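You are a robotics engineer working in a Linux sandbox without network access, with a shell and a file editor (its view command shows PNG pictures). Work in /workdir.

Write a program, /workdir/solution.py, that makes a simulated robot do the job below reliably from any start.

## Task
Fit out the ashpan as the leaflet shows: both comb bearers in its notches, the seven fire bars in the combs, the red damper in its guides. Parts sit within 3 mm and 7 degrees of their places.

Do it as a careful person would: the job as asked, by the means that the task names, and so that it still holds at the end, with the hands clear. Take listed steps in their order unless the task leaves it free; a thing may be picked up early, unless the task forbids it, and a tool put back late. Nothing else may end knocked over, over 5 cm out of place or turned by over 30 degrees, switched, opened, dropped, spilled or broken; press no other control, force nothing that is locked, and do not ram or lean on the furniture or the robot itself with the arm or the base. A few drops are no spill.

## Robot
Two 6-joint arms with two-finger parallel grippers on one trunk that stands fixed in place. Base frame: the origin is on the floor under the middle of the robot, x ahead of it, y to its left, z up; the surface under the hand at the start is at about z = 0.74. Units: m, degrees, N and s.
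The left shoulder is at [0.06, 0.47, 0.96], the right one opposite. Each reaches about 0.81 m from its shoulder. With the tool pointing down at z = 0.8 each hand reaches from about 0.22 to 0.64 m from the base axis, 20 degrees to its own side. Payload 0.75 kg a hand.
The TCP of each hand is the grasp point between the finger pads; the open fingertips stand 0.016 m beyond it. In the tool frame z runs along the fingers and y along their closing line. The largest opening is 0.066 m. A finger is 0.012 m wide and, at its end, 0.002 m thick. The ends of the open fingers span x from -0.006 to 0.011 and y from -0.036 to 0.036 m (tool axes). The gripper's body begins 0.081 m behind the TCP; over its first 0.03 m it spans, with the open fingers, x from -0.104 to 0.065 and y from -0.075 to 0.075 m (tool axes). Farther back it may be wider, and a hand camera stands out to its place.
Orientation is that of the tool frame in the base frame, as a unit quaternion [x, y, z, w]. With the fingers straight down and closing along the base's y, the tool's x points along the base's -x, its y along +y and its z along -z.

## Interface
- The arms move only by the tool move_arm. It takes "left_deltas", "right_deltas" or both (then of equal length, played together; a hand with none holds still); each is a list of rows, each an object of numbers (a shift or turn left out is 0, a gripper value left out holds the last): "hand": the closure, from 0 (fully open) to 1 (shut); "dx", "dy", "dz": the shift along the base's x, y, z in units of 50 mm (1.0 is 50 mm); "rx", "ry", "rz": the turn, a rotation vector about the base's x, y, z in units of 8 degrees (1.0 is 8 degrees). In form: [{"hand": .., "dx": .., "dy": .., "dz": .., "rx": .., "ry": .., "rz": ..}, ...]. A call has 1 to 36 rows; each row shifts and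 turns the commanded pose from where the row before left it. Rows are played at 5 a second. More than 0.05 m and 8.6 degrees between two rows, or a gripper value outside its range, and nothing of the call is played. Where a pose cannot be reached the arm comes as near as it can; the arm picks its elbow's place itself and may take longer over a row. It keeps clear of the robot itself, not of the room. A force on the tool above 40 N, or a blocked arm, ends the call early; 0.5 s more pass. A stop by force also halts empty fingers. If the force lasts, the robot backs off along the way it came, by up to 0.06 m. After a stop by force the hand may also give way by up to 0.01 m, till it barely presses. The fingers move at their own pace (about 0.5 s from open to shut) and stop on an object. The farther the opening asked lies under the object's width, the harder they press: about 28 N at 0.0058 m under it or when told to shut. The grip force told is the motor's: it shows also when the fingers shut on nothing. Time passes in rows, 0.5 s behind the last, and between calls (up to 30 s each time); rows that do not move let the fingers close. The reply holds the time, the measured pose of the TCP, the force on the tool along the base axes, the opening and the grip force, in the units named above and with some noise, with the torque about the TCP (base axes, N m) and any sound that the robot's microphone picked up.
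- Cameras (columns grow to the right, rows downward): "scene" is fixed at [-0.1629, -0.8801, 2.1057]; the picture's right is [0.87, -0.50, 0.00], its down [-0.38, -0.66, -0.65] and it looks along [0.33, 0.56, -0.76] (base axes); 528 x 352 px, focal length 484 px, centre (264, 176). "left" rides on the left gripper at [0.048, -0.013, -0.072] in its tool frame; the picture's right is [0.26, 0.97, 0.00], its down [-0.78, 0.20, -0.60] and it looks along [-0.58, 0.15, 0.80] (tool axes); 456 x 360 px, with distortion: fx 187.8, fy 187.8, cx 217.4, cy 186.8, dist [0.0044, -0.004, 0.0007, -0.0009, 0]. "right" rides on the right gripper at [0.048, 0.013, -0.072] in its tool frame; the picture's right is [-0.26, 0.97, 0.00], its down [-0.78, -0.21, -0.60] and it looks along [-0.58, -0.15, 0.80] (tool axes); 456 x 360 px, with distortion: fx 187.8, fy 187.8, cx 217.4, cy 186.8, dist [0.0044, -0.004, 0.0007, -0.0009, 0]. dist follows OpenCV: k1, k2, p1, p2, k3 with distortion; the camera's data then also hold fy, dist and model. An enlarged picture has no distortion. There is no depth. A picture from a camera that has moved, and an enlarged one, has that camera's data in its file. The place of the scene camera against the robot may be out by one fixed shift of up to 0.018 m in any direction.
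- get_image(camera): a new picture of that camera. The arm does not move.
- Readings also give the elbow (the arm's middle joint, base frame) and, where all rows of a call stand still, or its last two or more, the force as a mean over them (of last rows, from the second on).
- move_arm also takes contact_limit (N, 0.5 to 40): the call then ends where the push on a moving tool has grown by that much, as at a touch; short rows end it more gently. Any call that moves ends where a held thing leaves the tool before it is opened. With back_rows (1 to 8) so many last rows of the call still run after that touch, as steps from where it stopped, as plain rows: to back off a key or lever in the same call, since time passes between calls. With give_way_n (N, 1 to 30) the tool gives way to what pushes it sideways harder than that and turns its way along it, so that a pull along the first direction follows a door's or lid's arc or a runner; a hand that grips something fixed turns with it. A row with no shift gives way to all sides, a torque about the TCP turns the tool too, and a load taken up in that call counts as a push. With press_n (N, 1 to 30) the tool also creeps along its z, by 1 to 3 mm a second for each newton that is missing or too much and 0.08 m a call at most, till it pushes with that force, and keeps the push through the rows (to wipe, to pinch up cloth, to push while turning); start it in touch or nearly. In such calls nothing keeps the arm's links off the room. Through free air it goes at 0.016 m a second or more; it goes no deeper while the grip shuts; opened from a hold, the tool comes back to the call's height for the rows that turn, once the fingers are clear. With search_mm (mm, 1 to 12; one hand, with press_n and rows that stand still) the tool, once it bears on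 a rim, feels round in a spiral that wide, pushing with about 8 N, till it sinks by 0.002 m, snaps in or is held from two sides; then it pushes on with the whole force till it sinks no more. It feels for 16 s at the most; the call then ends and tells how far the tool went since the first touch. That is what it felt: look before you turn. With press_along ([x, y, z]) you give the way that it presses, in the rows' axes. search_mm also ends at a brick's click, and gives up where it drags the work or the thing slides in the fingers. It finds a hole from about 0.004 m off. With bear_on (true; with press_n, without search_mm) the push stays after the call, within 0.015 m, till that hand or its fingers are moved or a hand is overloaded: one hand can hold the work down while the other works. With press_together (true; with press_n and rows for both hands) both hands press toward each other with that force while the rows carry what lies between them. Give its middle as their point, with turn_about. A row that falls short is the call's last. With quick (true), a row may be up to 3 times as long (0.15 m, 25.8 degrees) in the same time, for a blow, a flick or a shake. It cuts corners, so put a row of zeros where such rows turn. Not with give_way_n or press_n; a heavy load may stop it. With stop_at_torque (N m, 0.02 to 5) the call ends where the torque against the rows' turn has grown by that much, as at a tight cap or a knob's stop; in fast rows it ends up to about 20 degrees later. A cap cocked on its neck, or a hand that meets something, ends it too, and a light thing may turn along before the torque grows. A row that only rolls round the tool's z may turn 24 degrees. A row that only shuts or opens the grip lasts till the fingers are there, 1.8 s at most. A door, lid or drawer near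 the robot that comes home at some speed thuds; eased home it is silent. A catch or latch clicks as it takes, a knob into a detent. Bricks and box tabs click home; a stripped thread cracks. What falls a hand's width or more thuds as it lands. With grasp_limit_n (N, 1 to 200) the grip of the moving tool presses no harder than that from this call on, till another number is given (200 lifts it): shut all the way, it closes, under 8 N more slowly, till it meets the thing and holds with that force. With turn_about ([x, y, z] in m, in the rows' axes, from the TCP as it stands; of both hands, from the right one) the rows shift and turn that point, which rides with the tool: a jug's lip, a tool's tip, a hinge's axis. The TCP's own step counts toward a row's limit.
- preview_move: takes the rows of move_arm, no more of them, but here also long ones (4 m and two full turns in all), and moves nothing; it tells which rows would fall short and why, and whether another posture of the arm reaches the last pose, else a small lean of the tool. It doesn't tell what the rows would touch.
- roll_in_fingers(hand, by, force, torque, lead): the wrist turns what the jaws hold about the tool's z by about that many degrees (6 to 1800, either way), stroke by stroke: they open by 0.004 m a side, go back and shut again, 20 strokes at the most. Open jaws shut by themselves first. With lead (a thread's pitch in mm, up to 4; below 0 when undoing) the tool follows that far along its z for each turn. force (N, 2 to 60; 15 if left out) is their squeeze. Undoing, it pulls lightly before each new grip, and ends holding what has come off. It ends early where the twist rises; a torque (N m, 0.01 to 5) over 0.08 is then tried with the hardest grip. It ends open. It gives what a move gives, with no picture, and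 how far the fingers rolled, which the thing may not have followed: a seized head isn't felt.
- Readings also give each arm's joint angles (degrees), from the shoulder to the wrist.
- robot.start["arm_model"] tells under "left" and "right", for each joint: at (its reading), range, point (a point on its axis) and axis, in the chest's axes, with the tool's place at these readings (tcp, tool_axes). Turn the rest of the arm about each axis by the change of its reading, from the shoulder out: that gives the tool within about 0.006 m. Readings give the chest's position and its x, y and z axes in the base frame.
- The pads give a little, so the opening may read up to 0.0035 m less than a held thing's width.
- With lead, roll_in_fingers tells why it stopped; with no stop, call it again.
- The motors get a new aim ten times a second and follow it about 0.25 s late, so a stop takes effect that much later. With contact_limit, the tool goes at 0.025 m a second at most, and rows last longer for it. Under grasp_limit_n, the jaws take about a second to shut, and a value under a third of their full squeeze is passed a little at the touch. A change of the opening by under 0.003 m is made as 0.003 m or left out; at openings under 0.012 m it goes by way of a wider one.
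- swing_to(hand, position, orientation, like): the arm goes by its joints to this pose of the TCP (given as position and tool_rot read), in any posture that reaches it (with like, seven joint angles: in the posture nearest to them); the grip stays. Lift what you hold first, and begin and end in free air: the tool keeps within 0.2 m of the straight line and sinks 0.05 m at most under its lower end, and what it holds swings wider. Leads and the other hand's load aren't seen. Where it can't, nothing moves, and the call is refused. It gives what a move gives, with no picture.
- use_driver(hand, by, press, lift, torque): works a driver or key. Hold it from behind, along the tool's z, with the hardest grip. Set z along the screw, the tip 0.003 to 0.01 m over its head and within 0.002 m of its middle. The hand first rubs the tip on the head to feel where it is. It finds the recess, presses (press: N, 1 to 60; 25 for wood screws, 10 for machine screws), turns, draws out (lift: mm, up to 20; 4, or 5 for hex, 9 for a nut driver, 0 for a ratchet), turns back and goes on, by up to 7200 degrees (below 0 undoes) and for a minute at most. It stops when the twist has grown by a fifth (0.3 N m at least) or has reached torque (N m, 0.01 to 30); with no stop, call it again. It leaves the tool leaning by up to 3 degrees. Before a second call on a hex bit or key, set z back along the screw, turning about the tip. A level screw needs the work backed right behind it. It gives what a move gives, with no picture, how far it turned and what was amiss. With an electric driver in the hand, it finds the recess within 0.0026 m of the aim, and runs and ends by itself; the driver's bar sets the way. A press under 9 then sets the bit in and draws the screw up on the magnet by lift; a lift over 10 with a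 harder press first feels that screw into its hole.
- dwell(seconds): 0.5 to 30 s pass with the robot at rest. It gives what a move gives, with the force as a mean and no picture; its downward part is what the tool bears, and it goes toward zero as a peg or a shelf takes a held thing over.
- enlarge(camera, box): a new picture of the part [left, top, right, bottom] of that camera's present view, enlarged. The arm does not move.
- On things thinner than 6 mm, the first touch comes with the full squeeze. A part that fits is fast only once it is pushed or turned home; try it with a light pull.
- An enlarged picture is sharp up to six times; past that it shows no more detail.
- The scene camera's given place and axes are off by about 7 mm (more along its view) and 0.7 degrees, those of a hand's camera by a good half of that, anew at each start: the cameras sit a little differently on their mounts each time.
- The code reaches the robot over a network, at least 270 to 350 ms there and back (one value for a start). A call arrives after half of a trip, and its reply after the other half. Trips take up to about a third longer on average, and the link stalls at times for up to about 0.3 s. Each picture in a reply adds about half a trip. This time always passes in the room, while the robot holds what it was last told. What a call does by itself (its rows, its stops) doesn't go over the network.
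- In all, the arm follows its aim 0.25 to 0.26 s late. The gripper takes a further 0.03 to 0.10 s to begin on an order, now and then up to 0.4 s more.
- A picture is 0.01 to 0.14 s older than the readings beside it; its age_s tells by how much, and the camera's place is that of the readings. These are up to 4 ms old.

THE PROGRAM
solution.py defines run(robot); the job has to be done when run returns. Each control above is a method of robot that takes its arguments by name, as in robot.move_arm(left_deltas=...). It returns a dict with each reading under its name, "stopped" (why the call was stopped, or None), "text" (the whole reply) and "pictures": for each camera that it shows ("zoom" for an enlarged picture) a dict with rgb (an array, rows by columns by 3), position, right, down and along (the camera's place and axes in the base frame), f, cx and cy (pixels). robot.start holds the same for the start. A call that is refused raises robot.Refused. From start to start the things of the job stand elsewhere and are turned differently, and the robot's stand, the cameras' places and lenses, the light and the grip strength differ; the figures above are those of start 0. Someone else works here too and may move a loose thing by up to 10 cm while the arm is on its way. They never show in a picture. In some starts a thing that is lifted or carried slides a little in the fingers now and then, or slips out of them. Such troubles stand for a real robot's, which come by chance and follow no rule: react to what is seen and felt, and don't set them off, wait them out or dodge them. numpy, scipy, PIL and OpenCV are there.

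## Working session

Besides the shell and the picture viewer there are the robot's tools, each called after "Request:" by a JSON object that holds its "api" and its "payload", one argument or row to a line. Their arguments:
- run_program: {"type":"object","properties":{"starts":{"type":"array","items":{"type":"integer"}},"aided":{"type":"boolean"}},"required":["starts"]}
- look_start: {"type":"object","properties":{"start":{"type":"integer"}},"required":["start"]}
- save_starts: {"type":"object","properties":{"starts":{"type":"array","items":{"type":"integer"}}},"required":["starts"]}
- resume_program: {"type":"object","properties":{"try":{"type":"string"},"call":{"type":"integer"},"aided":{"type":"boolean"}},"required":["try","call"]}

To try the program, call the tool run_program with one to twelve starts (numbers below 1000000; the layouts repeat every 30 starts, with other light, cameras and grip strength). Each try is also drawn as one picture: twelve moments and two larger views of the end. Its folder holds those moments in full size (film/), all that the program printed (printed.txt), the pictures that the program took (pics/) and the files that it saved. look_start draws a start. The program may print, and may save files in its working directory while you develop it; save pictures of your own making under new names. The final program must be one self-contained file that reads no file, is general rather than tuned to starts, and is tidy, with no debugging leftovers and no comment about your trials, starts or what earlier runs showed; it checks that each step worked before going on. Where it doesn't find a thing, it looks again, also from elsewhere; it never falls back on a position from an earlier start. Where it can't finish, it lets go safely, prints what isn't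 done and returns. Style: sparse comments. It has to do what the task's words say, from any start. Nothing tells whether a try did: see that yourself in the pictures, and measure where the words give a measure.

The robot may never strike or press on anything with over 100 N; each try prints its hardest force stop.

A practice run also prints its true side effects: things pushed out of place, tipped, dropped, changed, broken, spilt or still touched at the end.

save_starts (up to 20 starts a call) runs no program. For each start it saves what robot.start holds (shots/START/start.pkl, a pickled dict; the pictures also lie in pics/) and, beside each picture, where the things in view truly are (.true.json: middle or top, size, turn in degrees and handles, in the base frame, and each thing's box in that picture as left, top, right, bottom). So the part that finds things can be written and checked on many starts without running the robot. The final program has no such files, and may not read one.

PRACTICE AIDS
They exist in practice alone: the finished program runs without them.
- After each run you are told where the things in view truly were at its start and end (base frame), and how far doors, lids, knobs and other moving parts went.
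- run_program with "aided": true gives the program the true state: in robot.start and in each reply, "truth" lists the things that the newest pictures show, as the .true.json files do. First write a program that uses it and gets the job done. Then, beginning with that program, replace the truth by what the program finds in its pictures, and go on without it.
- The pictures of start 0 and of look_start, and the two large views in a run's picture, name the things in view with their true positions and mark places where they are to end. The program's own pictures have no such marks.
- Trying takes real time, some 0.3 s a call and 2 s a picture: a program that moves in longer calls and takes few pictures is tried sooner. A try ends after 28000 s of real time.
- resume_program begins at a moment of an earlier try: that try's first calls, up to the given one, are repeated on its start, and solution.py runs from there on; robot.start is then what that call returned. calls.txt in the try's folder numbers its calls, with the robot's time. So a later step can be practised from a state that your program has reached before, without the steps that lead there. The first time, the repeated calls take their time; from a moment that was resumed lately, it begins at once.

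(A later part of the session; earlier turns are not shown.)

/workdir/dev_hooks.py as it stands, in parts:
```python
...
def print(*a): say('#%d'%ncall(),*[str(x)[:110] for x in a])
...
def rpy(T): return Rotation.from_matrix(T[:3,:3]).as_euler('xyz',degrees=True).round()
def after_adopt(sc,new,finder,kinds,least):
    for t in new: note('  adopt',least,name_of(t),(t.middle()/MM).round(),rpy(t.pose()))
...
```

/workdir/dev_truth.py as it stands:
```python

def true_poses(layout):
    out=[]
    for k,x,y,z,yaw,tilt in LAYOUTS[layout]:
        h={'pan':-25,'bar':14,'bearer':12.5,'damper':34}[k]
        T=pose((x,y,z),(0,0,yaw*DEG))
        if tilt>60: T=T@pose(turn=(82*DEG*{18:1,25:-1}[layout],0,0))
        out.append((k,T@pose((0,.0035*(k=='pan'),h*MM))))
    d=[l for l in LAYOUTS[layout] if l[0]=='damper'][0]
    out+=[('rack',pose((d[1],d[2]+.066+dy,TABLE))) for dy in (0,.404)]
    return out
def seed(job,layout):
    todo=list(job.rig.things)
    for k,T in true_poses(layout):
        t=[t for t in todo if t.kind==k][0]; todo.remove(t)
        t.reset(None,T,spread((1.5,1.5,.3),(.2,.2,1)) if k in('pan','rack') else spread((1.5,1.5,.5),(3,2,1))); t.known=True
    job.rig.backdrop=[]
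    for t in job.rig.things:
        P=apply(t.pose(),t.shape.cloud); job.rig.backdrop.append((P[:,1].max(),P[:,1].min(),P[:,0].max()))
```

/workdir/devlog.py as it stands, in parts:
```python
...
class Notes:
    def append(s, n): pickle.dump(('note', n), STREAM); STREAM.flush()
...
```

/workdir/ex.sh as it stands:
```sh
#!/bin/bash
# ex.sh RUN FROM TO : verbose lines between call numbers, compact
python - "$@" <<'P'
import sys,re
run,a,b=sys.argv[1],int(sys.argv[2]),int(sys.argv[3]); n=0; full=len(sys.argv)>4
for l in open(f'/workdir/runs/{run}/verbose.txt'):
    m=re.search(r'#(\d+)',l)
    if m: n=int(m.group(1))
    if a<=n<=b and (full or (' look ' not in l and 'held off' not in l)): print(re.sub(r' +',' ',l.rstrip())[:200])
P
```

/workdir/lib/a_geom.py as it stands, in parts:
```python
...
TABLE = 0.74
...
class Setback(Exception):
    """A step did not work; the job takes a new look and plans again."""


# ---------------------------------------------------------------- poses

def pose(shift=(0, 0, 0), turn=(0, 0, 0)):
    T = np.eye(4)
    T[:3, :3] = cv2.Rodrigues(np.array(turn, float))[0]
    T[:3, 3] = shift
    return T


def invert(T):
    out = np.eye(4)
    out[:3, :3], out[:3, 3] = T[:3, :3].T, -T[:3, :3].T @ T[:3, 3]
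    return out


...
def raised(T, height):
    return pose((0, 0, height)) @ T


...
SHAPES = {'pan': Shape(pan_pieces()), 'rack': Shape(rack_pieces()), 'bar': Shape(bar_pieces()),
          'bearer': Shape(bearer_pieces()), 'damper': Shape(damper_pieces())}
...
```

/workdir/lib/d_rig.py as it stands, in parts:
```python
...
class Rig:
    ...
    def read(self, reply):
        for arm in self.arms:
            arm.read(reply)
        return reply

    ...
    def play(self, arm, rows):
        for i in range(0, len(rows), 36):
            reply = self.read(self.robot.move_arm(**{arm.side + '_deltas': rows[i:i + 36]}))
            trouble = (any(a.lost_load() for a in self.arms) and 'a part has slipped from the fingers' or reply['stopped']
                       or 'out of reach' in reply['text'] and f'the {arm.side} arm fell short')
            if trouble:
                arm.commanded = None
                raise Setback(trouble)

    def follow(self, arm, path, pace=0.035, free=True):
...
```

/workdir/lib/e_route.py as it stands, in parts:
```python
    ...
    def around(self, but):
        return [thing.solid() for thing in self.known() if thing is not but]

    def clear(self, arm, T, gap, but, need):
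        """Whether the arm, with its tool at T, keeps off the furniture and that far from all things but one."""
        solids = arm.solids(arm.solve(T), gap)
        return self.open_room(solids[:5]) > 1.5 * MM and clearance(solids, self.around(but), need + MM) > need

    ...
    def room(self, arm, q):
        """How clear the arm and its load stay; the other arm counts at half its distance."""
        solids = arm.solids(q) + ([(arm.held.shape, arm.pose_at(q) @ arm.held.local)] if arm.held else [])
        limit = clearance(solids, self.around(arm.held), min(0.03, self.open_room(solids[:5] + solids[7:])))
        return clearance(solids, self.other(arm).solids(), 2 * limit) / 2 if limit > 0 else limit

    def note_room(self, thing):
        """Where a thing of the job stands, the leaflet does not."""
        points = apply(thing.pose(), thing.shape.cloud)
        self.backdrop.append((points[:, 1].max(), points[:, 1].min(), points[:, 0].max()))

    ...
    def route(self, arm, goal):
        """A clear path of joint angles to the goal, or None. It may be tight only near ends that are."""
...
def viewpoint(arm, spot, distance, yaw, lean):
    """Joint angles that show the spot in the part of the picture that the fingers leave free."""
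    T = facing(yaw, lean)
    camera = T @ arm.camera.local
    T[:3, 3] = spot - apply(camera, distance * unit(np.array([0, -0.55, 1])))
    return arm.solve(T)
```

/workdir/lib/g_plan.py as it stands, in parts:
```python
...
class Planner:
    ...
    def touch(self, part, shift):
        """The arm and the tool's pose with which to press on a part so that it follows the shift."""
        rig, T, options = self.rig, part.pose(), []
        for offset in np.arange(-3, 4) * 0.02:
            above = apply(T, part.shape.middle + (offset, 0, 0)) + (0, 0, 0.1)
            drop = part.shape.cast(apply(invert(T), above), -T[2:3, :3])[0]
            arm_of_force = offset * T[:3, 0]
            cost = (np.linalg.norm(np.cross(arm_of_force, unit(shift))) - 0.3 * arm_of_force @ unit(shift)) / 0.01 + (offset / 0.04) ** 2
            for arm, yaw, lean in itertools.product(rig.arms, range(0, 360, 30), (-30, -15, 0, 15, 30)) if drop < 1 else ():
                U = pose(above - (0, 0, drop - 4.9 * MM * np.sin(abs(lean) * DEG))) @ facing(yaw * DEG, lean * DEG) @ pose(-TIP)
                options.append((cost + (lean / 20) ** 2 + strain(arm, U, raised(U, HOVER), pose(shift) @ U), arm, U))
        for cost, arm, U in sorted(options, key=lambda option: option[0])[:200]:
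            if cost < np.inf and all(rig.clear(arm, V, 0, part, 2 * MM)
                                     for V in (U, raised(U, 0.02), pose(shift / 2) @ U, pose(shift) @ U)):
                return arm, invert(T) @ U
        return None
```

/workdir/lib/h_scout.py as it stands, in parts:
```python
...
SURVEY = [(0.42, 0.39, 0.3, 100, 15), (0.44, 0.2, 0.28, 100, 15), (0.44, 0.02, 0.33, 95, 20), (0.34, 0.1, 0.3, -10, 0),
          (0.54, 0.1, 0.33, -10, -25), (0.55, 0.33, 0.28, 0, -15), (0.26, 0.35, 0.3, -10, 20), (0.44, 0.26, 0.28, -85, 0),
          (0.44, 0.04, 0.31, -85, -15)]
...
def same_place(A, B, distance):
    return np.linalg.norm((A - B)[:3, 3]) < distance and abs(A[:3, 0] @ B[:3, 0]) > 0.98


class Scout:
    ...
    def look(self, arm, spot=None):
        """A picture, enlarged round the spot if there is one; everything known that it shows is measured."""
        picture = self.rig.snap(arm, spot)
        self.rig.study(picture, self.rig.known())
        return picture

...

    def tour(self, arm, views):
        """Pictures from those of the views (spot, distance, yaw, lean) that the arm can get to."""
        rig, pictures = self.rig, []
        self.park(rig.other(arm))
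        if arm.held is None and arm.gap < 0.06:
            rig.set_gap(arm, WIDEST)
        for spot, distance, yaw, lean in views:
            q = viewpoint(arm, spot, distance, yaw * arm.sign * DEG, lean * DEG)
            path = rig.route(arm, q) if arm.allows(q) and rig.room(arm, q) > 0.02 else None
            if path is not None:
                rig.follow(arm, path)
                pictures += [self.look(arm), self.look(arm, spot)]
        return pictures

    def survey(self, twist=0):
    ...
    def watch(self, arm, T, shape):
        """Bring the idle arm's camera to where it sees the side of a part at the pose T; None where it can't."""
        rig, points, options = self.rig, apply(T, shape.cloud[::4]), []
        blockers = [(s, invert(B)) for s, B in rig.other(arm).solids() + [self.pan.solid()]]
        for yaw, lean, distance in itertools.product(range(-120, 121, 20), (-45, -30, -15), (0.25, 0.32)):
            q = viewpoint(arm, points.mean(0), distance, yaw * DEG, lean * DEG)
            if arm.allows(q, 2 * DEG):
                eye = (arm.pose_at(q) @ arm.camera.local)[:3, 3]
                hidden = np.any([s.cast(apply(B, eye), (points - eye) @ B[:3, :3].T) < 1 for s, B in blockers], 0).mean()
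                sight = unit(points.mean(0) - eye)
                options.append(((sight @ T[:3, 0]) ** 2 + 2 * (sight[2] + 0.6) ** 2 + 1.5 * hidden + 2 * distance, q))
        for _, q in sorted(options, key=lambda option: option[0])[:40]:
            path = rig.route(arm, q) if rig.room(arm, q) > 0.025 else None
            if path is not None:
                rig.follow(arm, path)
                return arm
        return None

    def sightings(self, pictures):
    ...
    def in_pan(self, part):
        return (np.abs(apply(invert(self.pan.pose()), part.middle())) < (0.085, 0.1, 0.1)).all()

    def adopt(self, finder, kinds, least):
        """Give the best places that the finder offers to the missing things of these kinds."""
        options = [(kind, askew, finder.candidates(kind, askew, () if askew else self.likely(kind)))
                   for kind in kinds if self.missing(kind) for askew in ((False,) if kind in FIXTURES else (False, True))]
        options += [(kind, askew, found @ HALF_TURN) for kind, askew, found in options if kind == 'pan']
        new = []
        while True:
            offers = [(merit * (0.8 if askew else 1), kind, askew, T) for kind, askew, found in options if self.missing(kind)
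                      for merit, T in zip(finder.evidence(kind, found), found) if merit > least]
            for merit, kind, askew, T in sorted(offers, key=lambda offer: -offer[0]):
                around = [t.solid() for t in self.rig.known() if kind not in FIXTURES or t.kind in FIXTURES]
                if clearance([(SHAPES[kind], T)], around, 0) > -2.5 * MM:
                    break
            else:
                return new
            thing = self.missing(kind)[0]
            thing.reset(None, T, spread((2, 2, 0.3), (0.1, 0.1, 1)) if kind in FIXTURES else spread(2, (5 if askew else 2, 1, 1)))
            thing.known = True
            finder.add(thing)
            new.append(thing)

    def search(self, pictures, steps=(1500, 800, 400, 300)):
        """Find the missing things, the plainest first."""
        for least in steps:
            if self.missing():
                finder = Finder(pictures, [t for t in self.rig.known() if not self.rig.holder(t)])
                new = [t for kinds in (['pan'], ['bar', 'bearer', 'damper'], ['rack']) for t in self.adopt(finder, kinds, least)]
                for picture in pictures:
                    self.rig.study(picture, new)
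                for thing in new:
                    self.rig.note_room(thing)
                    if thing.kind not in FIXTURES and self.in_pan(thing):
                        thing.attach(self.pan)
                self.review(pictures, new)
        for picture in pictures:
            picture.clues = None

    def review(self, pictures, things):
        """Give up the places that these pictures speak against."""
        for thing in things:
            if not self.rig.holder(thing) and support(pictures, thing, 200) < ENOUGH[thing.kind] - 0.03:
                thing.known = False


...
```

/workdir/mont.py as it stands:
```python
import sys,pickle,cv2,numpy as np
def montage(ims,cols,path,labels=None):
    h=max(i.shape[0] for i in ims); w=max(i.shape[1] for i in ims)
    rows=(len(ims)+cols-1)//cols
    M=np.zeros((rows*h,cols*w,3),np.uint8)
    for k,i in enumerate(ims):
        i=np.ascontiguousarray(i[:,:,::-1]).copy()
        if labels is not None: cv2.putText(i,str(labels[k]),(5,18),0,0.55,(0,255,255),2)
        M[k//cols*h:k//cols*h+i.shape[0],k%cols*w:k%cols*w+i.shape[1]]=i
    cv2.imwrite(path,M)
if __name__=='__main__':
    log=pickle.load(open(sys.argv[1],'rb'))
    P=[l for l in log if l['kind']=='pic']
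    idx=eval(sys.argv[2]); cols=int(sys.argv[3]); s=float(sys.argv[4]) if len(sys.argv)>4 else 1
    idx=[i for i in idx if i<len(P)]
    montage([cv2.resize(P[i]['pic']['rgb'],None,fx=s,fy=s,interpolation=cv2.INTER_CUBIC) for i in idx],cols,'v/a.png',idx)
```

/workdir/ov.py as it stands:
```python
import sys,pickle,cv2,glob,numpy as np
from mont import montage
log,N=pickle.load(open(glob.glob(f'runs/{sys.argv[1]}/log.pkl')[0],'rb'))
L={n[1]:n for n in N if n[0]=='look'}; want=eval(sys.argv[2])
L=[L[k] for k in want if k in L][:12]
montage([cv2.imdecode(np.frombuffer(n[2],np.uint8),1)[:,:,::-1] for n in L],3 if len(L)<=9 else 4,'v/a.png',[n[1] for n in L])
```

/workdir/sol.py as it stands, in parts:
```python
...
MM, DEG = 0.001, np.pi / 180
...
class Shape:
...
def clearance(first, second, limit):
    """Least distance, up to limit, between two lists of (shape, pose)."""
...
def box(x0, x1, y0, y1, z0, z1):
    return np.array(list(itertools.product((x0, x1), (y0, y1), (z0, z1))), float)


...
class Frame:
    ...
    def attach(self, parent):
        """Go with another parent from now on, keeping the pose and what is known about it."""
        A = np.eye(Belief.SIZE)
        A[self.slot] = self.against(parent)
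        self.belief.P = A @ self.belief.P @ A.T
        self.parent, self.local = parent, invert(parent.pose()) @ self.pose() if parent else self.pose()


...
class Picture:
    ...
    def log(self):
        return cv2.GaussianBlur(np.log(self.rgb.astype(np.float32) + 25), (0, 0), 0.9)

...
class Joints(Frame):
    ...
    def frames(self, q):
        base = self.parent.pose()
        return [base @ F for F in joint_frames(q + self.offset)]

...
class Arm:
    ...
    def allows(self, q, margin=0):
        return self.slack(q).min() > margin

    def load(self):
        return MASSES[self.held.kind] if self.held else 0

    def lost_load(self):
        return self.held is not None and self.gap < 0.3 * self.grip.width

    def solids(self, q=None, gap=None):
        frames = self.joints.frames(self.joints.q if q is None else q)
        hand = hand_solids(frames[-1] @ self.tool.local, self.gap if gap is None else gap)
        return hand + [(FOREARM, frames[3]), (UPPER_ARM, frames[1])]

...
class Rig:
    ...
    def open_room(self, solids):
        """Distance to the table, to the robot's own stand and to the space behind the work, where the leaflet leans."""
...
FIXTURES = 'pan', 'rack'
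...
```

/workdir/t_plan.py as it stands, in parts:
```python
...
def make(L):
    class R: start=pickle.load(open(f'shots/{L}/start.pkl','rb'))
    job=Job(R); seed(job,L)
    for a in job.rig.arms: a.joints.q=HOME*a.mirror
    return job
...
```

View /workdir/v/a.png

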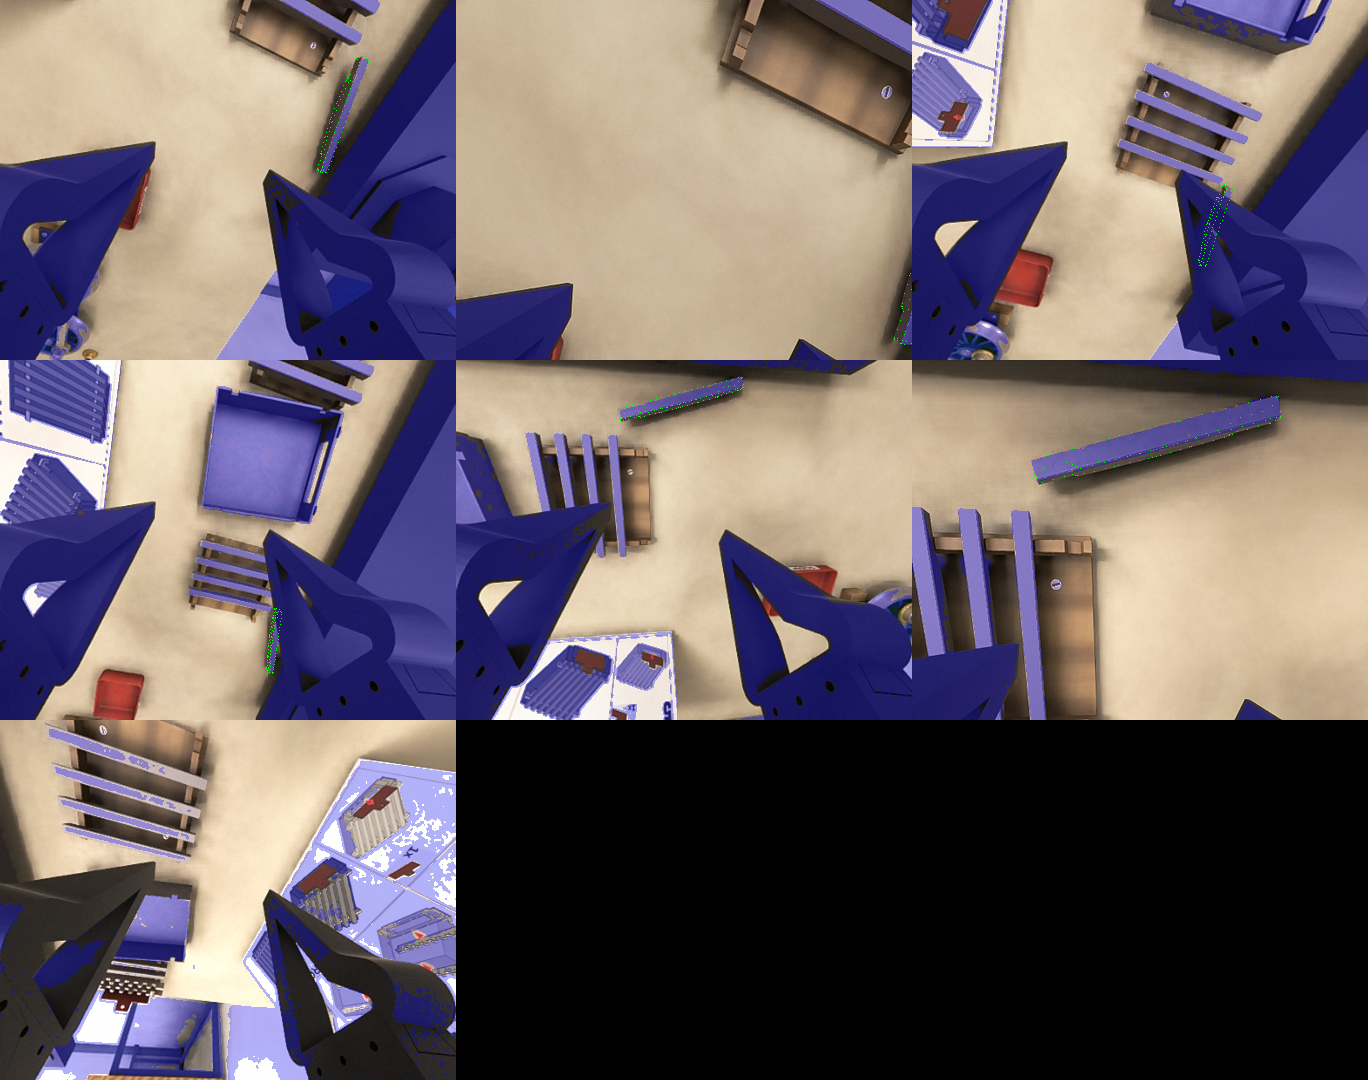

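```bash
cd /workdir && ./ex.sh 024_start85 331 400 | head -50; python ov.py 024_start85 "[289,311,312,314,315,317,318,321,345,348]"
```

```text
 #331 reach r z 84.7 miss [ 0.04 0.02 -0.29] F [ 0.5 -0.3 -2.2] gap 0.0
BACK_OFF #331 left
BACK_OFF #331 right
 #343 gap r 66.0 -> 65.9 0.0 t 649.3
 review pan0:0.80 rac1:0.64 rac2:0.67 bea3:0.65 bea4:0.50 bar6:0.82 bar7:0.89 bar8:0.75 bar9:0.76 bar10:0.83 bar11:0.79 dam12:0.57
 adopt 1500 bar5 [ 315. -106. 744.] [-82. 0. -4.]
 review bar5:0.80
 searched; missing [] cpu 116 mem 475
 stock bar5 [ 315. -106. 743.] [-83. -0. -4.]
TAKE #352 bar5 right r82 o7 l-15 gap 39 [ 315. -106. 743.] [-83. -0. -4.]
 #353 gap r 39.0 -> 39.0 0.1 t 673.2
 #356 reach r z 38.3 miss [-0.13 -0.71 0.71] F [0.2 0.5 1.3] gap 39.0
 #357 reach r z 18.3 miss [0.02 0.48 1.01] F [-0.4 -1.7 1.1] gap 39.0
 #358 gap r 0.0 -> 27.7 33.3 t 682.6
 #359 reach r z 79.1 miss [-3.13 -2.26 -7.1 ] F [-1.1 0. -7.7] gap 27.3
 swing found [np.float64(0.79)]
 held [-0.48 0.11 1.34 -1.99 28.01 1.15] doubt [0.19 0.2 0.17 0.29 0.14 0.14]
PASS_ON #360 right
 held [-0.87 0.12 1.28 -2.31 28.85 1.46] doubt [0.24 0.28 0.15 0.5 0.15 0.16]
TAKE #362 bar5 left r0 o-15 l15 gap 24 [407. -6. 920.] [-41. 0. 61.]
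 #363 gap l 30.0 -> 30.0 0.1 t 692.5
 #366 gap l 24.0 -> 24.2 0.0 t 698.2
 #367 reach l z 209.6 miss [ 0.1 -1.48 1.6 ] F [-2.2 1. 1.5] gap 24.2
 #368 reach l z 209.6 miss [ 0.27 -0.88 0.86] F [ 1.6 -1.6 0. ] gap 24.2
 #369 reach l z 194.9 miss [-0.85 -0.81 0.41] F [-2. 2.2 0.2] gap 24.2
 #370 gap l 0.0 -> 11.3 33.2 t 704.7
 #371 gap r 33.3 -> 33.1 0.1 t 706.3
 #372 reach r z 235.6 miss [ 0.03 -0.2 3.03] F [-0.1 0.2 -1.2] gap 33.1
 held [ 1.52 -0.42 -2.45 -1.63 -1.26 -0.05] doubt [1.37 0.19 0.83 1.72 0.93 0.23]
PUT #373 fire bar 7 left
 watch (array([ 0.02, -0.79, -0.62]), np.float64(0.32))
 held [ 2.19 -0.34 -2.25 -5.37 -0.39 0.16] doubt [0.27 0.13 0.26 0.34 0.16 0.12]
 to seat [ 0.14 -0.08 51.02 -3.29 1.02 0.21]
 #379 reach l z 82.2 miss [-1.01 -0.33 0.5 ] F [ 0.4 -0.4 -0.3] gap 11.3
 held [ 2.15 -0.22 -2.26 -5.05 -0.28 -0.09] doubt [0.24 0.12 0.23 0.39 0.16 0.11]
 to seat [ 0.95 0.28 12.25 0.45 0.16 -0.25]
 #382 reach l z 71.2 miss [-0.29 -0.85 0.68] F [-1.8 2.6 0. ] gap 11.3
 held [ 2.16 -0.15 -2.15 -4.69 -0.26 -0.14] doubt [0.27 0.11 0.22 0.41 0.17 0.12]
 to seat [-0.28 0.96 2.03 0.86 0.29 -0.09]
 #385 gap l 17.3 -> 17.2 0.1 t 733.4
 #386 reach l z 133.0 miss [ 0.76 0.26 -1.34] F [-0.8 0.3 -1.9] gap 17.2
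 #387 gap l 40.0 -> 40.2 0.1 t 736.7
 SEATED fire bar 7 [-0.62 0.65 0.17 -1.4 -0.16 -0.1 ] doubt [0.33 0.17 0.23 0.85 0.18 0.14]
TAKE #389 dam12 right r0 o-8 l28 gap 15 [ 397. -275. 782.] [ -1. -0. 180.]
 #391 gap r 30.0 -> 30.0 0.0 t 745.6
 #394 gap r 15.0 -> 15.2 0.0 t 752.2
 #395 reach r z 97.3 miss [-0.37 -0.15 -0.01] F [ 0.2 -0.3 1.9] gap 15.2
 #396 reach r z 77.3 miss [-0.2 -0.14 0.18] F [0.6 0.2 1.1] gap 15.2
 #397 gap r 0.0 -> 2.3 32.9 t 757.3
 #398 reach r z 137.3 miss [-0.24 0.16 -1.19] F [ 0.5 -0.4 -2.8] gap 2.3
```

View /workdir/v/a.png

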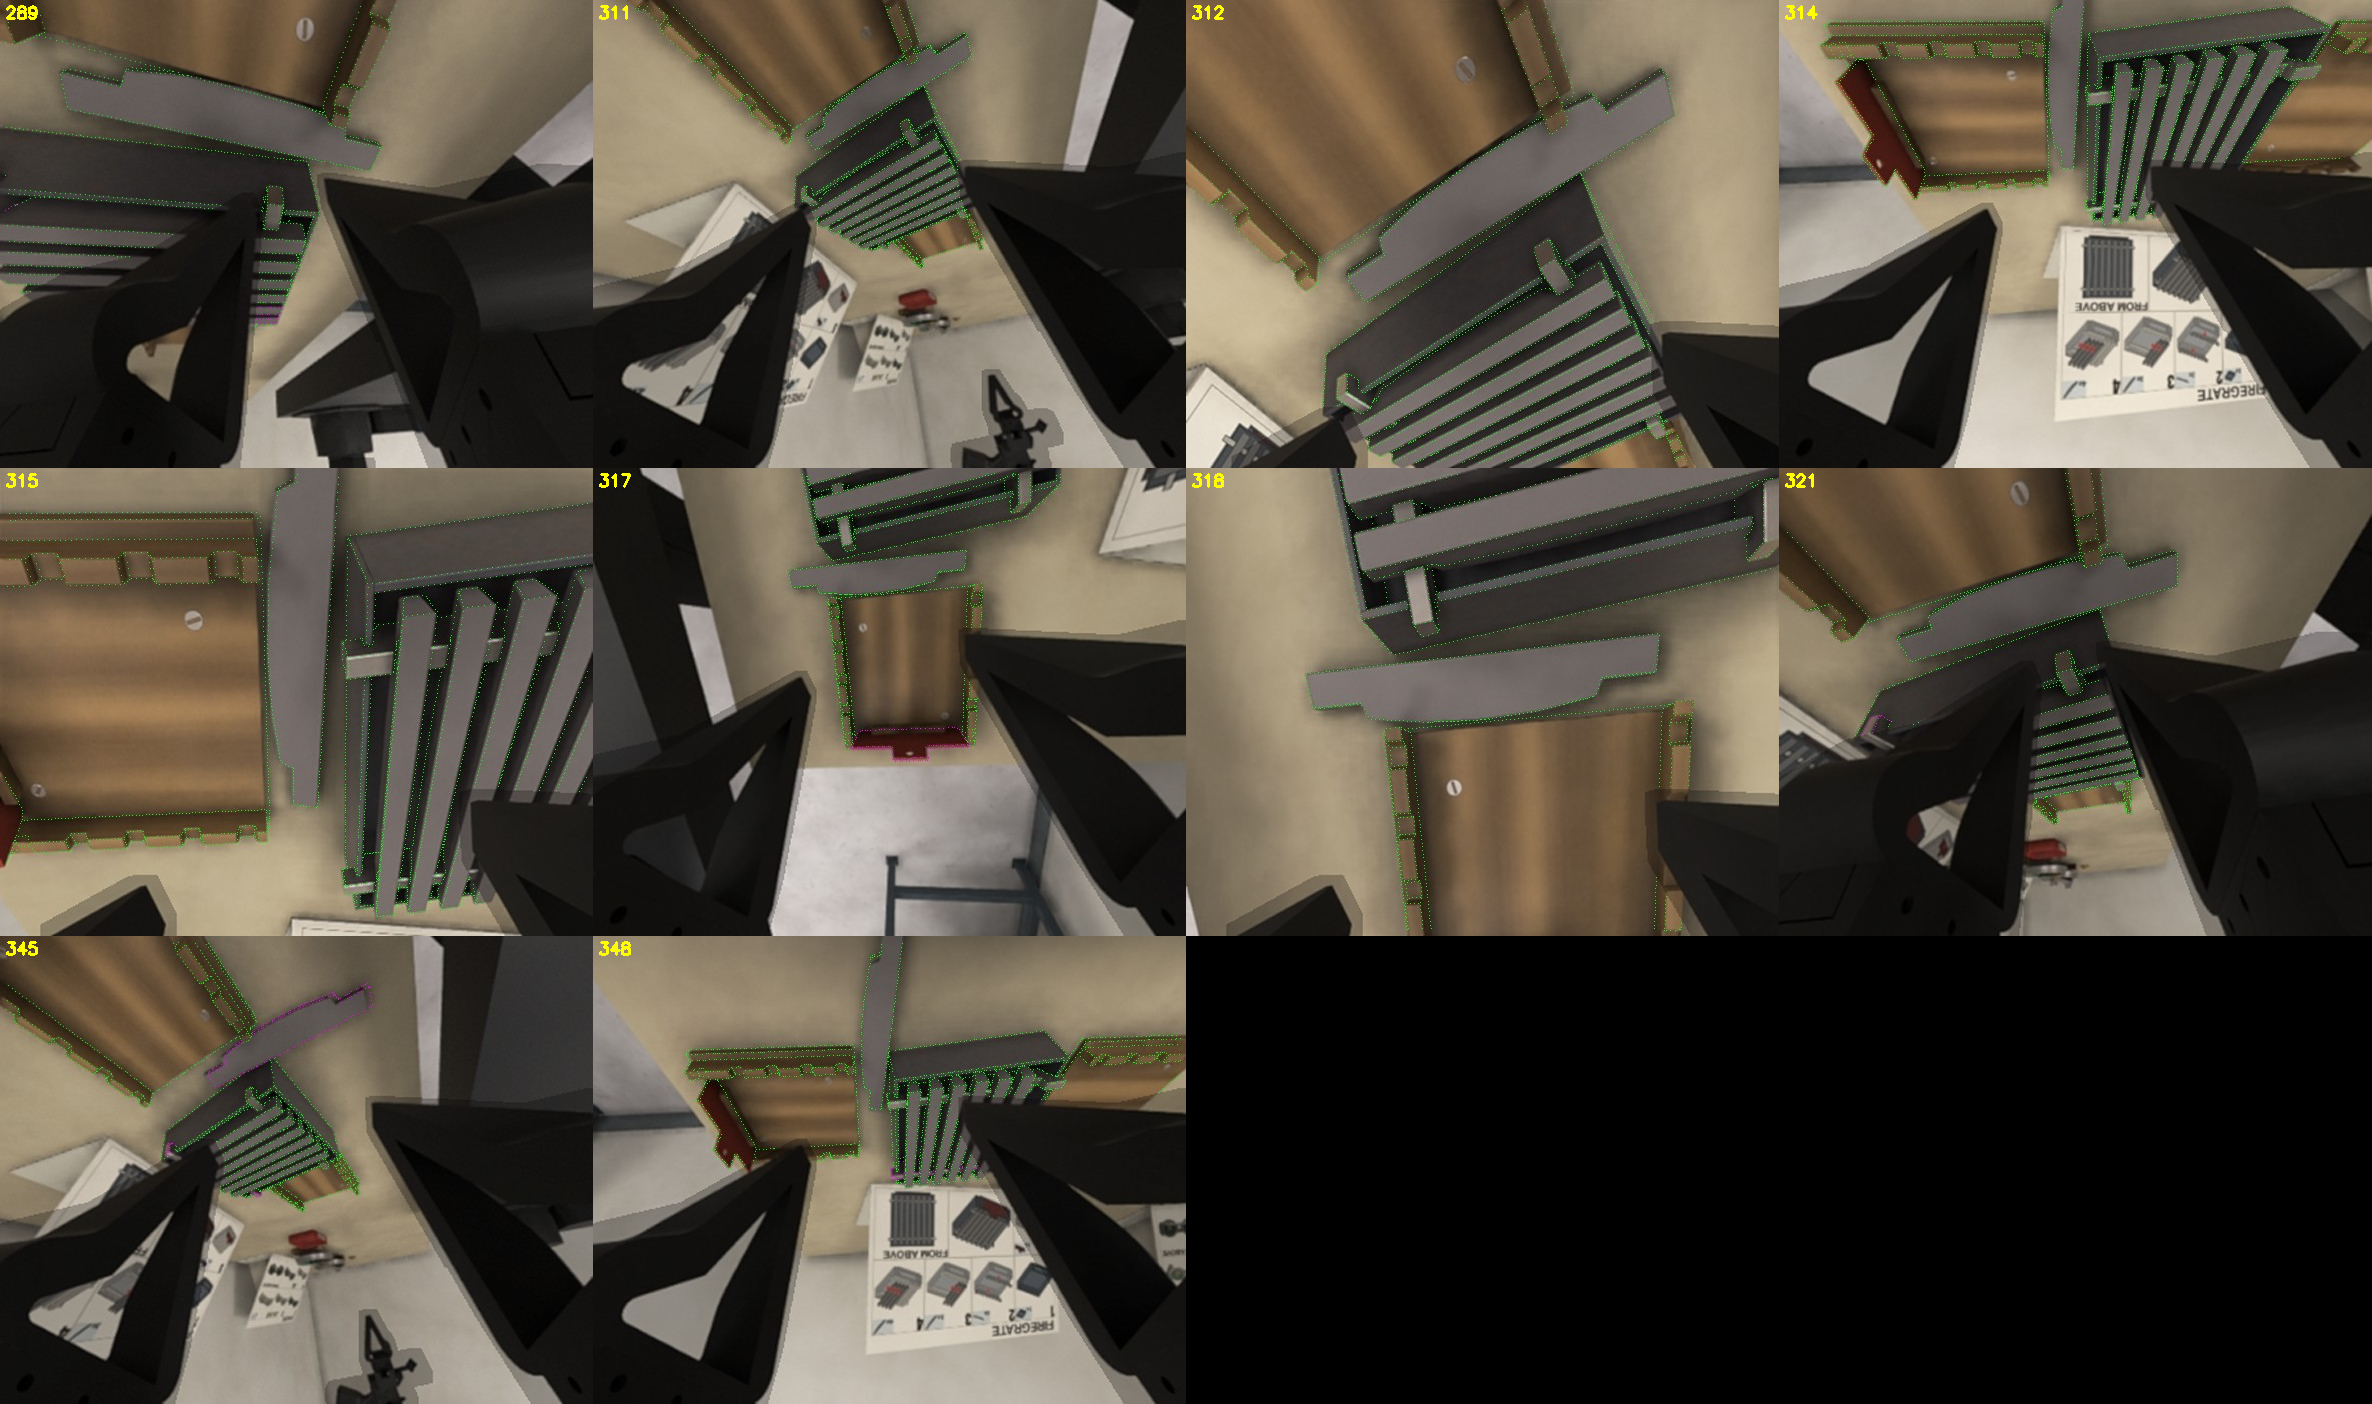

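```bash
cd /workdir && cat > t_self.py <<'E'
from t_plan import *
import glob,re
job=make(1); arms={a.side:a for a in job.rig.arms}
BASE=Shape([box(-55,55,-55,55,-110,30)],8*MM)
rows=[]
for run in sorted(glob.glob('runs/02[0-4]_*'))+sorted(glob.glob('runs/01[6-9]_*')):
    try: log=pickle.load(open(f'{run}/log.pkl','rb'))[0]
    except Exception: continue
    for i,(n,k,r) in enumerate(log):
        if n=='move_arm' and isinstance(r,dict):
            for side,a in arms.items():
                if side+'_deltas' in k and len(k[side+'_deltas'])>1:
                    q=np.delete(r[side+'_joint angles'],2)*a.mirror*DEG
                    hit=[l for l in r['text'].split('\n') if 'out of reach' in l]
                    if q[2]>135*DEG or hit:
                        s=a.solids(q,0.066); fr=a.joints.frames(q)
                        rows.append((clearance(s[:5],[s[6]],.1)/MM,clearance(s[:5],[(BASE,fr[0])],.1)/MM,job.rig.open_room(s[:5])/MM,run[5:],i,(q/DEG).round().astype(int).tolist(),hit and hit[0][55:150]))
for r in sorted(rows,key=lambda r:min(r[:2]))[:22]: print('%.0f %.0f %.0f'%r[:3],*r[3:])
print()
for r in [r for r in rows if r[-1] and 'start91' not in r[3]][:25]: print('%.0f %.0f %.0f'%r[:3],*r[3:])
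E
python t_self.py
```

```text
-27 -24 59 024_start91 296 [-20, -54, 154, 18, 82, -97] an: row 10 (row 10: the arm would meet the robot's body; short by 0.012 m and 4.0 degrees)
-26 -23 60 024_start91 299 [-21, -54, 154, 19, 83, -98] an: row 10 (row 10: the arm would meet the robot's body; short by 0.011 m and 3.0 degrees)
-26 -23 61 024_start91 311 [-19, -54, 154, 18, 83, -96] an: row 10 (row 10: the arm would meet the robot's body; short by 0.013 m and 4.0 degrees)
-25 -22 62 024_start91 308 [-21, -54, 154, 19, 84, -98] an: row 10 (row 10: the arm would meet the robot's body; short by 0.012 m and 3.0 degrees)
-25 -22 62 024_start91 302 [-20, -54, 154, 19, 83, -97] an: row 10 (row 10: the arm would meet the robot's body; short by 0.013 m and 4.0 degrees)
-25 -22 61 024_start91 305 [-20, -54, 154, 18, 83, -96] an: row 10 (row 10: the arm would meet the robot's body; short by 0.013 m and 4.0 degrees)
-25 -23 60 024_start91 314 [-21, -53, 154, 18, 83, -97] an: row 10 (row 10: the arm would meet the robot's body; short by 0.015 m and 4.0 degrees)
-20 -12 51 023_start61 318 [-56, -60, 157, 12, 68, -47] []
-15 -11 55 023_start61 475 [26, -41, 153, -28, 76, 108] []
-14 -8 53 023_start61 535 [-36, -57, 156, 5, 63, -25] []
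-14 -9 53 023_start61 434 [-54, -57, 156, 12, 66, -45] []
-12 -7 53 023_start61 413 [-56, -56, 156, 12, 66, -47] []
-12 -5 52 023_start61 495 [-43, -56, 156, 8, 62, -34] []
-12 -8 54 023_start61 315 [21, -42, 153, -29, 73, 104] []
-11 -5 52 023_start61 515 [-42, -55, 156, 8, 62, -32] []
-11 -5 52 023_start61 393 [-58, -55, 156, 13, 65, -50] []
-7 1 54 023_start61 431 [18, -39, 152, -29, 72, 102] []
-6 -1 55 023_start61 410 [17, -41, 152, -29, 72, 99] []
-6 3 53 023_start61 454 [-39, -53, 155, 7, 60, -30] []
-5 1 54 023_start61 390 [15, -40, 153, -30, 70, 98] []
-1 16 51 023_start61 478 [18, -30, 146, -21, 75, -57] []
-0 15 49 023_start61 321 [15, -30, 147, -21, 73, -60] []

100 100 -2 020_start13 583 [37, 69, 23, 11, 100, 34] an: row 4 (row 4: joint 2 at its end (1 is at the shoulder); short by 0.008 m and 3.0 degrees)
100 100 59 020_start13 848 [32, 58, 17, 14, 100, 116] an: row 1 (row 1: the arm is stretched; short by 0.006 m and 1.0 degrees)
100 100 60 020_start13 849 [32, 58, 16, 14, 100, 117] an: row 1 (row 1: the arm is stretched; short by 0.028 m and 7.0 degrees)
100 100 57 020_start13 852 [31, 60, 14, 17, 103, 150] an: row 6 (row 6: the arm is stretched; short by 0.004 m and 6.0 degrees)
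100 100 47 020_start13 855 [26, 50, 34, 23, 89, 174] an: row 5 (row 5: joint 6 at its end (1 is at the shoulder); short by 0.006 m and 7.0 degrees)
100 100 48 020_start13 858 [26, 50, 34, 23, 89, 175] an: row 1 (row 1: joint 6 at its end (1 is at the shoulder); short by 0.011 m and 8.0 degrees)
100 100 48 020_start13 861 [26, 50, 34, 23, 89, 175] an: row 1 (row 1: joint 6 at its end (1 is at the shoulder); short by 0.045 m and 6.0 degrees)
100 100 47 020_start13 864 [26, 50, 34, 23, 89, 175] an: row 1 (row 1: joint 6 at its end (1 is at the shoulder); short by 0.034 m and 8.0 degrees)
100 100 47 020_start13 867 [26, 50, 35, 23, 89, 175] an: row 1 (row 1: joint 6 at its end (1 is at the shoulder); short by 0.022 m and 8.0 degrees)
100 100 46 020_start13 870 [26, 50, 36, 23, 88, 175] an: row 1 (row 1: joint 6 at its end (1 is at the shoulder); short by 0.011 m and 8.0 degrees)
100 100 49 020_start13 874 [26, 51, 31, 19, 93, 175] an: row 4 (row 4: joint 6 at its end (1 is at the shoulder); short by 0.007 m and 7.0 degrees)
100 100 49 020_start13 877 [26, 51, 32, 19, 93, 175] an: row 1 (row 1: joint 6 at its end (1 is at the shoulder); short by 0.011 m and 8.0 degrees)
100 100 58 020_start13 881 [25, 49, 34, 22, 94, 175] an: row 2 (row 2: joint 6 at its end (1 is at the shoulder); short by 0.007 m and 4.0 degrees)
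100 100 55 020_start13 882 [25, 58, 15, 20, 112, 146] an: row 5 (row 5: the arm is stretched; short by 0.001 m and 3.0 degrees)
100 100 54 020_start13 885 [25, 59, 15, 20, 112, 145] an: row 1 (row 1: the arm is stretched; short by 0.007 m and 7.0 degrees)
100 100 48 020_start13 886 [25, 58, 18, 20, 111, 141] an: row 1 (row 1: the arm is stretched; short by 0.002 m and 4.0 degrees)
100 100 57 020_start13 889 [25, 59, 14, 20, 114, 136] an: row 1 (row 1: the arm is stretched; short by 0.003 m and 3.0 degrees)
100 100 53 020_start13 919 [26, 59, 16, 19, 112, 140] an: row 2 (row 2: the arm is stretched; short by 0.015 m and 6.0 degrees)
100 100 51 020_start13 927 [26, 60, 15, 20, 112, 142] an: row 1 (row 1: the arm is stretched; short by 0.018 m and 7.0 degrees)
100 100 50 020_start13 928 [26, 61, 13, 19, 112, 142] an: row 1 (row 1: the arm is stretched; short by 0.027 m and 7.0 degrees)
100 100 115 020_start13 935 [34, 39, 51, 11, 86, -175] an: row 3 (row 3: joint 6 at its end (1 is at the shoulder); short by 0.004 m and 5.0 degrees)
100 100 105 020_start13 952 [56, 23, 72, -1, 94, -175] an: row 16 (row 16: joint 6 at its end (1 is at the shoulder); short by 0.001 m and 6.0 degrees
100 100 143 020_start13 959 [13, 3, 107, 9, 85, 175] an: row 4 (row 4: joint 6 at its end (1 is at the shoulder); short by 0.009 m and 7.0 degrees)
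100 100 144 020_start13 962 [12, 3, 107, 9, 85, 175] an: row 1 (row 1: joint 6 at its end (1 is at the shoulder); short by 0.002 m and 8.0 degrees)
100 100 130 020_start13 966 [20, 1, 108, 3, 84, 175] an: row 9 (row 9: joint 6 at its end (1 is at the shoulder); short by 0.005 m and 8.0 degrees)
```

```bash
cd /workdir && python - <<'E'
def sub(p,old,new):
    s=open(p).read(); assert s.count(old)==1,(p,old); open(p,'w').write(s.replace(old,new))
sub('lib/a_geom.py','''    """A step did not work; the job takes a new look and plans again."""
''','''    """A step did not work; the job takes a new look and plans again."""


class OutOfReach(Setback):
    """An arm stopped short of its goal without touching anything."""
''')
sub('lib/d_rig.py',"""            trouble = (any(a.lost_load() for a in self.arms) and 'a part has slipped from the fingers' or reply['stopped']
                       or 'out of reach' in reply['text'] and f'the {arm.side} arm fell short')
            if trouble:
                arm.commanded = None
                raise Setback(trouble)
""","""            trouble = 'a part has slipped from the fingers' if any(a.lost_load() for a in self.arms) else reply['stopped']
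            if trouble or 'out of reach' in reply['text']:
                arm.commanded = None
                raise Setback(trouble) if trouble else OutOfReach(f'the {arm.side} arm fell short')
""")
sub('lib/e_route.py',"""        limit = clearance(solids, self.around(arm.held), min(0.03, self.open_room(solids[:5] + solids[7:])))
""","""        hand, upper_arm = solids[:5] + solids[7:], solids[6]
        limit = clearance(solids, self.around(arm.held), clearance(hand, [upper_arm], min(0.03, self.open_room(hand))))
""")
sub('lib/h_scout.py',"""        for spot, distance, yaw, lean in views:
            q = viewpoint(arm, spot, distance, yaw * arm.sign * DEG, lean * DEG)
            path = rig.route(arm, q) if arm.allows(q) and rig.room(arm, q) > 0.02 else None
            if path is not None:
                rig.follow(arm, path)
                pictures += [self.look(arm), self.look(arm, spot)]
        return pictures
""","""        for spot, distance, yaw, lean in views:
            if self.visit(arm, [viewpoint(arm, spot, distance, yaw * arm.sign * DEG, (lean + more) * DEG) for more in (0, 20, -15, 40)]):
                pictures += [self.look(arm), self.look(arm, spot)]
        return pictures
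""")
sub('lib/h_scout.py',"""    def tour(self, arm, views):
""","""    def visit(self, arm, postures):
        \"\"\"Go to the first of the postures that has room; tells whether there was one.\"\"\"
        for q in postures:
            path = self.rig.route(arm, q) if arm.allows(q) and self.rig.room(arm, q) > 0.022 else None
            if path is not None:
                with contextlib.suppress(OutOfReach):
                    self.rig.follow(arm, path)
                    return True
        return False

    def tour(self, arm, views):
""")
sub('lib/h_scout.py',"""        for _, q in sorted(options, key=lambda option: option[0])[:40]:
            path = rig.route(arm, q) if rig.room(arm, q) > 0.025 else None
            if path is not None:
                rig.follow(arm, path)
                return arm
        return None
""","""        return arm if self.visit(arm, [q for _, q in sorted(options, key=lambda option: option[0])[:40]]) else None
""")
sub('lib/h_scout.py',"""    return np.linalg.norm((A - B)[:3, 3]) < distance and abs(A[:3, 0] @ B[:3, 0]) > 0.98
""","""    return np.linalg.norm((A - B)[:3, 3]) < distance and abs(A[:3, 0] @ B[:3, 0]) > 0.98 and A[:3, 2] @ B[:3, 2] > 0.95
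""")
sub('lib/h_scout.py',"def adopt(self, finder, kinds, least):","def adopt(self, finder, kinds, least, refuted):")
sub('lib/h_scout.py',"""                if clearance([(SHAPES[kind], T)], around, 0) > -2.5 * MM:
""","""                if (clearance([(SHAPES[kind], T)], around, 0) > -2.5 * MM
                        and not any(kind == k and same_place(T, U, 0.012) for k, U in refuted)):
""")
sub('lib/h_scout.py',"""    def search(self, pictures, steps=(1500, 800, 400, 300)):
        \"\"\"Find the missing things, the plainest first.\"\"\"
""","""    def search(self, pictures, steps=(1500, 800, 400, 300, 300)):
        \"\"\"Find the missing things, the plainest first.\"\"\"
        refuted = []
""")
sub('lib/h_scout.py',"""                new = [t for kinds in (['pan'], ['bar', 'bearer', 'damper'], ['rack']) for t in self.adopt(finder, kinds, least)]
""","""                new = [thing for kinds in (['pan'], ['bar', 'bearer', 'damper'], ['rack'])
                       for thing in self.adopt(finder, kinds, least, refuted)]
""")
sub('lib/h_scout.py',"""                for thing in new:
                    self.rig.note_room(thing)
                    if thing.kind not in FIXTURES and self.in_pan(thing):
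                        thing.attach(self.pan)
                self.review(pictures, new)
""","""                self.review(pictures, new)
                for thing in new:
                    if not thing.known:
                        refuted.append((thing.kind, thing.pose()))
                        continue
                    self.rig.note_room(thing)
                    if thing.kind not in FIXTURES and self.in_pan(thing):
                        thing.attach(self.pan)
""")
sub('lib/g_plan.py',"""        for cost, arm, U in sorted(options, key=lambda option: option[0])[:200]:
            if cost < np.inf and all(rig.clear(arm, V, 0, part, 2 * MM)
                                     for V in (U, raised(U, 0.02), pose(shift / 2) @ U, pose(shift) @ U)):
                return arm, invert(T) @ U
""","""        stops = [pose((0, 0, 0.02))] + [pose(t * shift) for t in np.linspace(0, 1, int(np.linalg.norm(shift) / 0.012) + 2)]
        for need, (cost, arm, U) in itertools.product((5, 2), sorted(options, key=lambda option: option[0])[:200]):
            if cost < np.inf and all(rig.clear(arm, stop @ U, 0, part, need * MM) for stop in stops):
                return arm, invert(T) @ U
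""")
sub('dev_hooks.py',"def after_adopt(sc,new,finder,kinds,least):","def after_adopt(sc,new,finder,kinds,least,*a):")
E
./mk.sh dev_hooks.py devlog.py; cat > t_views.py <<'E'
from t_plan import *
job=make(1); rig=job.rig
def ok(arm,spot,d,yaw,lean):
    for more in (0,20,-15,40):
        q=viewpoint(arm,np.array(spot),d,yaw*arm.sign*DEG,(lean+more)*DEG)
        if arm.allows(q) and rig.room(arm,q)>0.022: return more
    return None
for arm in rig.arms:
  for tw in (0,25,-25): print(arm.side,tw,[ok(arm,[x,y*max(arm.sign,-.8),TABLE+.03],d,yaw+tw,lean) for x,y,d,yaw,lean in SURVEY+[(0.27,0.36,0.26,-85,0),(0.27,0.33,0.26,95,15),(0.25,0.15,0.28,95,15),(0.25,0.15,0.28,-85,0)]])
for x in (0.2,0.26,0.35,0.5,0.62):
    print(x,[''.join({None:'.',0:'o',20:'+',-15:'-',40:'#'}[ok(a,[x,y,TABLE+.03],.25,yaw,lean)] for a in rig.arms for yaw,lean in ((-75,-25),(-15,-20),(80,20))) for y in (0,.1,.2,.3,.4,.5)])
E
python t_views.py
```

```text
left 0 [0, 0, 0, 0, 0, 0, 0, 0, 0, 0, 0, 0, 0]
left 25 [0, 0, 0, 0, 0, 0, 0, 0, 0, 0, -15, None, 0]
left -25 [0, 0, 0, 0, 0, 0, 0, 0, 0, 0, 0, 0, 0]
right 0 [0, 0, 0, 0, 0, 0, 0, 0, 0, 0, 0, 0, 0]
right 25 [0, 0, 0, 0, 0, 0, 0, 0, 0, 0, 0, None, 0]
right -25 [0, 0, 0, 0, 0, 0, 0, 0, 0, 0, 0, 0, 0]
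0.2 ['oooooo', 'oooooo', 'oooo.o', '++--..', '#+....', '-+o...']
0.26 ['oooooo', 'oooooo', 'oooo.o', 'ooo-.+', '++o...', 'o+o...']
0.35 ['oooooo', 'oooooo', 'ooo-.+', 'ooo...', 'ooo...', 'ooo...']
0.5 ['oooooo', 'ooo--+', 'ooo-..', 'ooo...', 'ooo...', 'ooo...']
0.62 ['.-..-.', '.o....', '.o....', '.o....', '.o....', '.o....']
```

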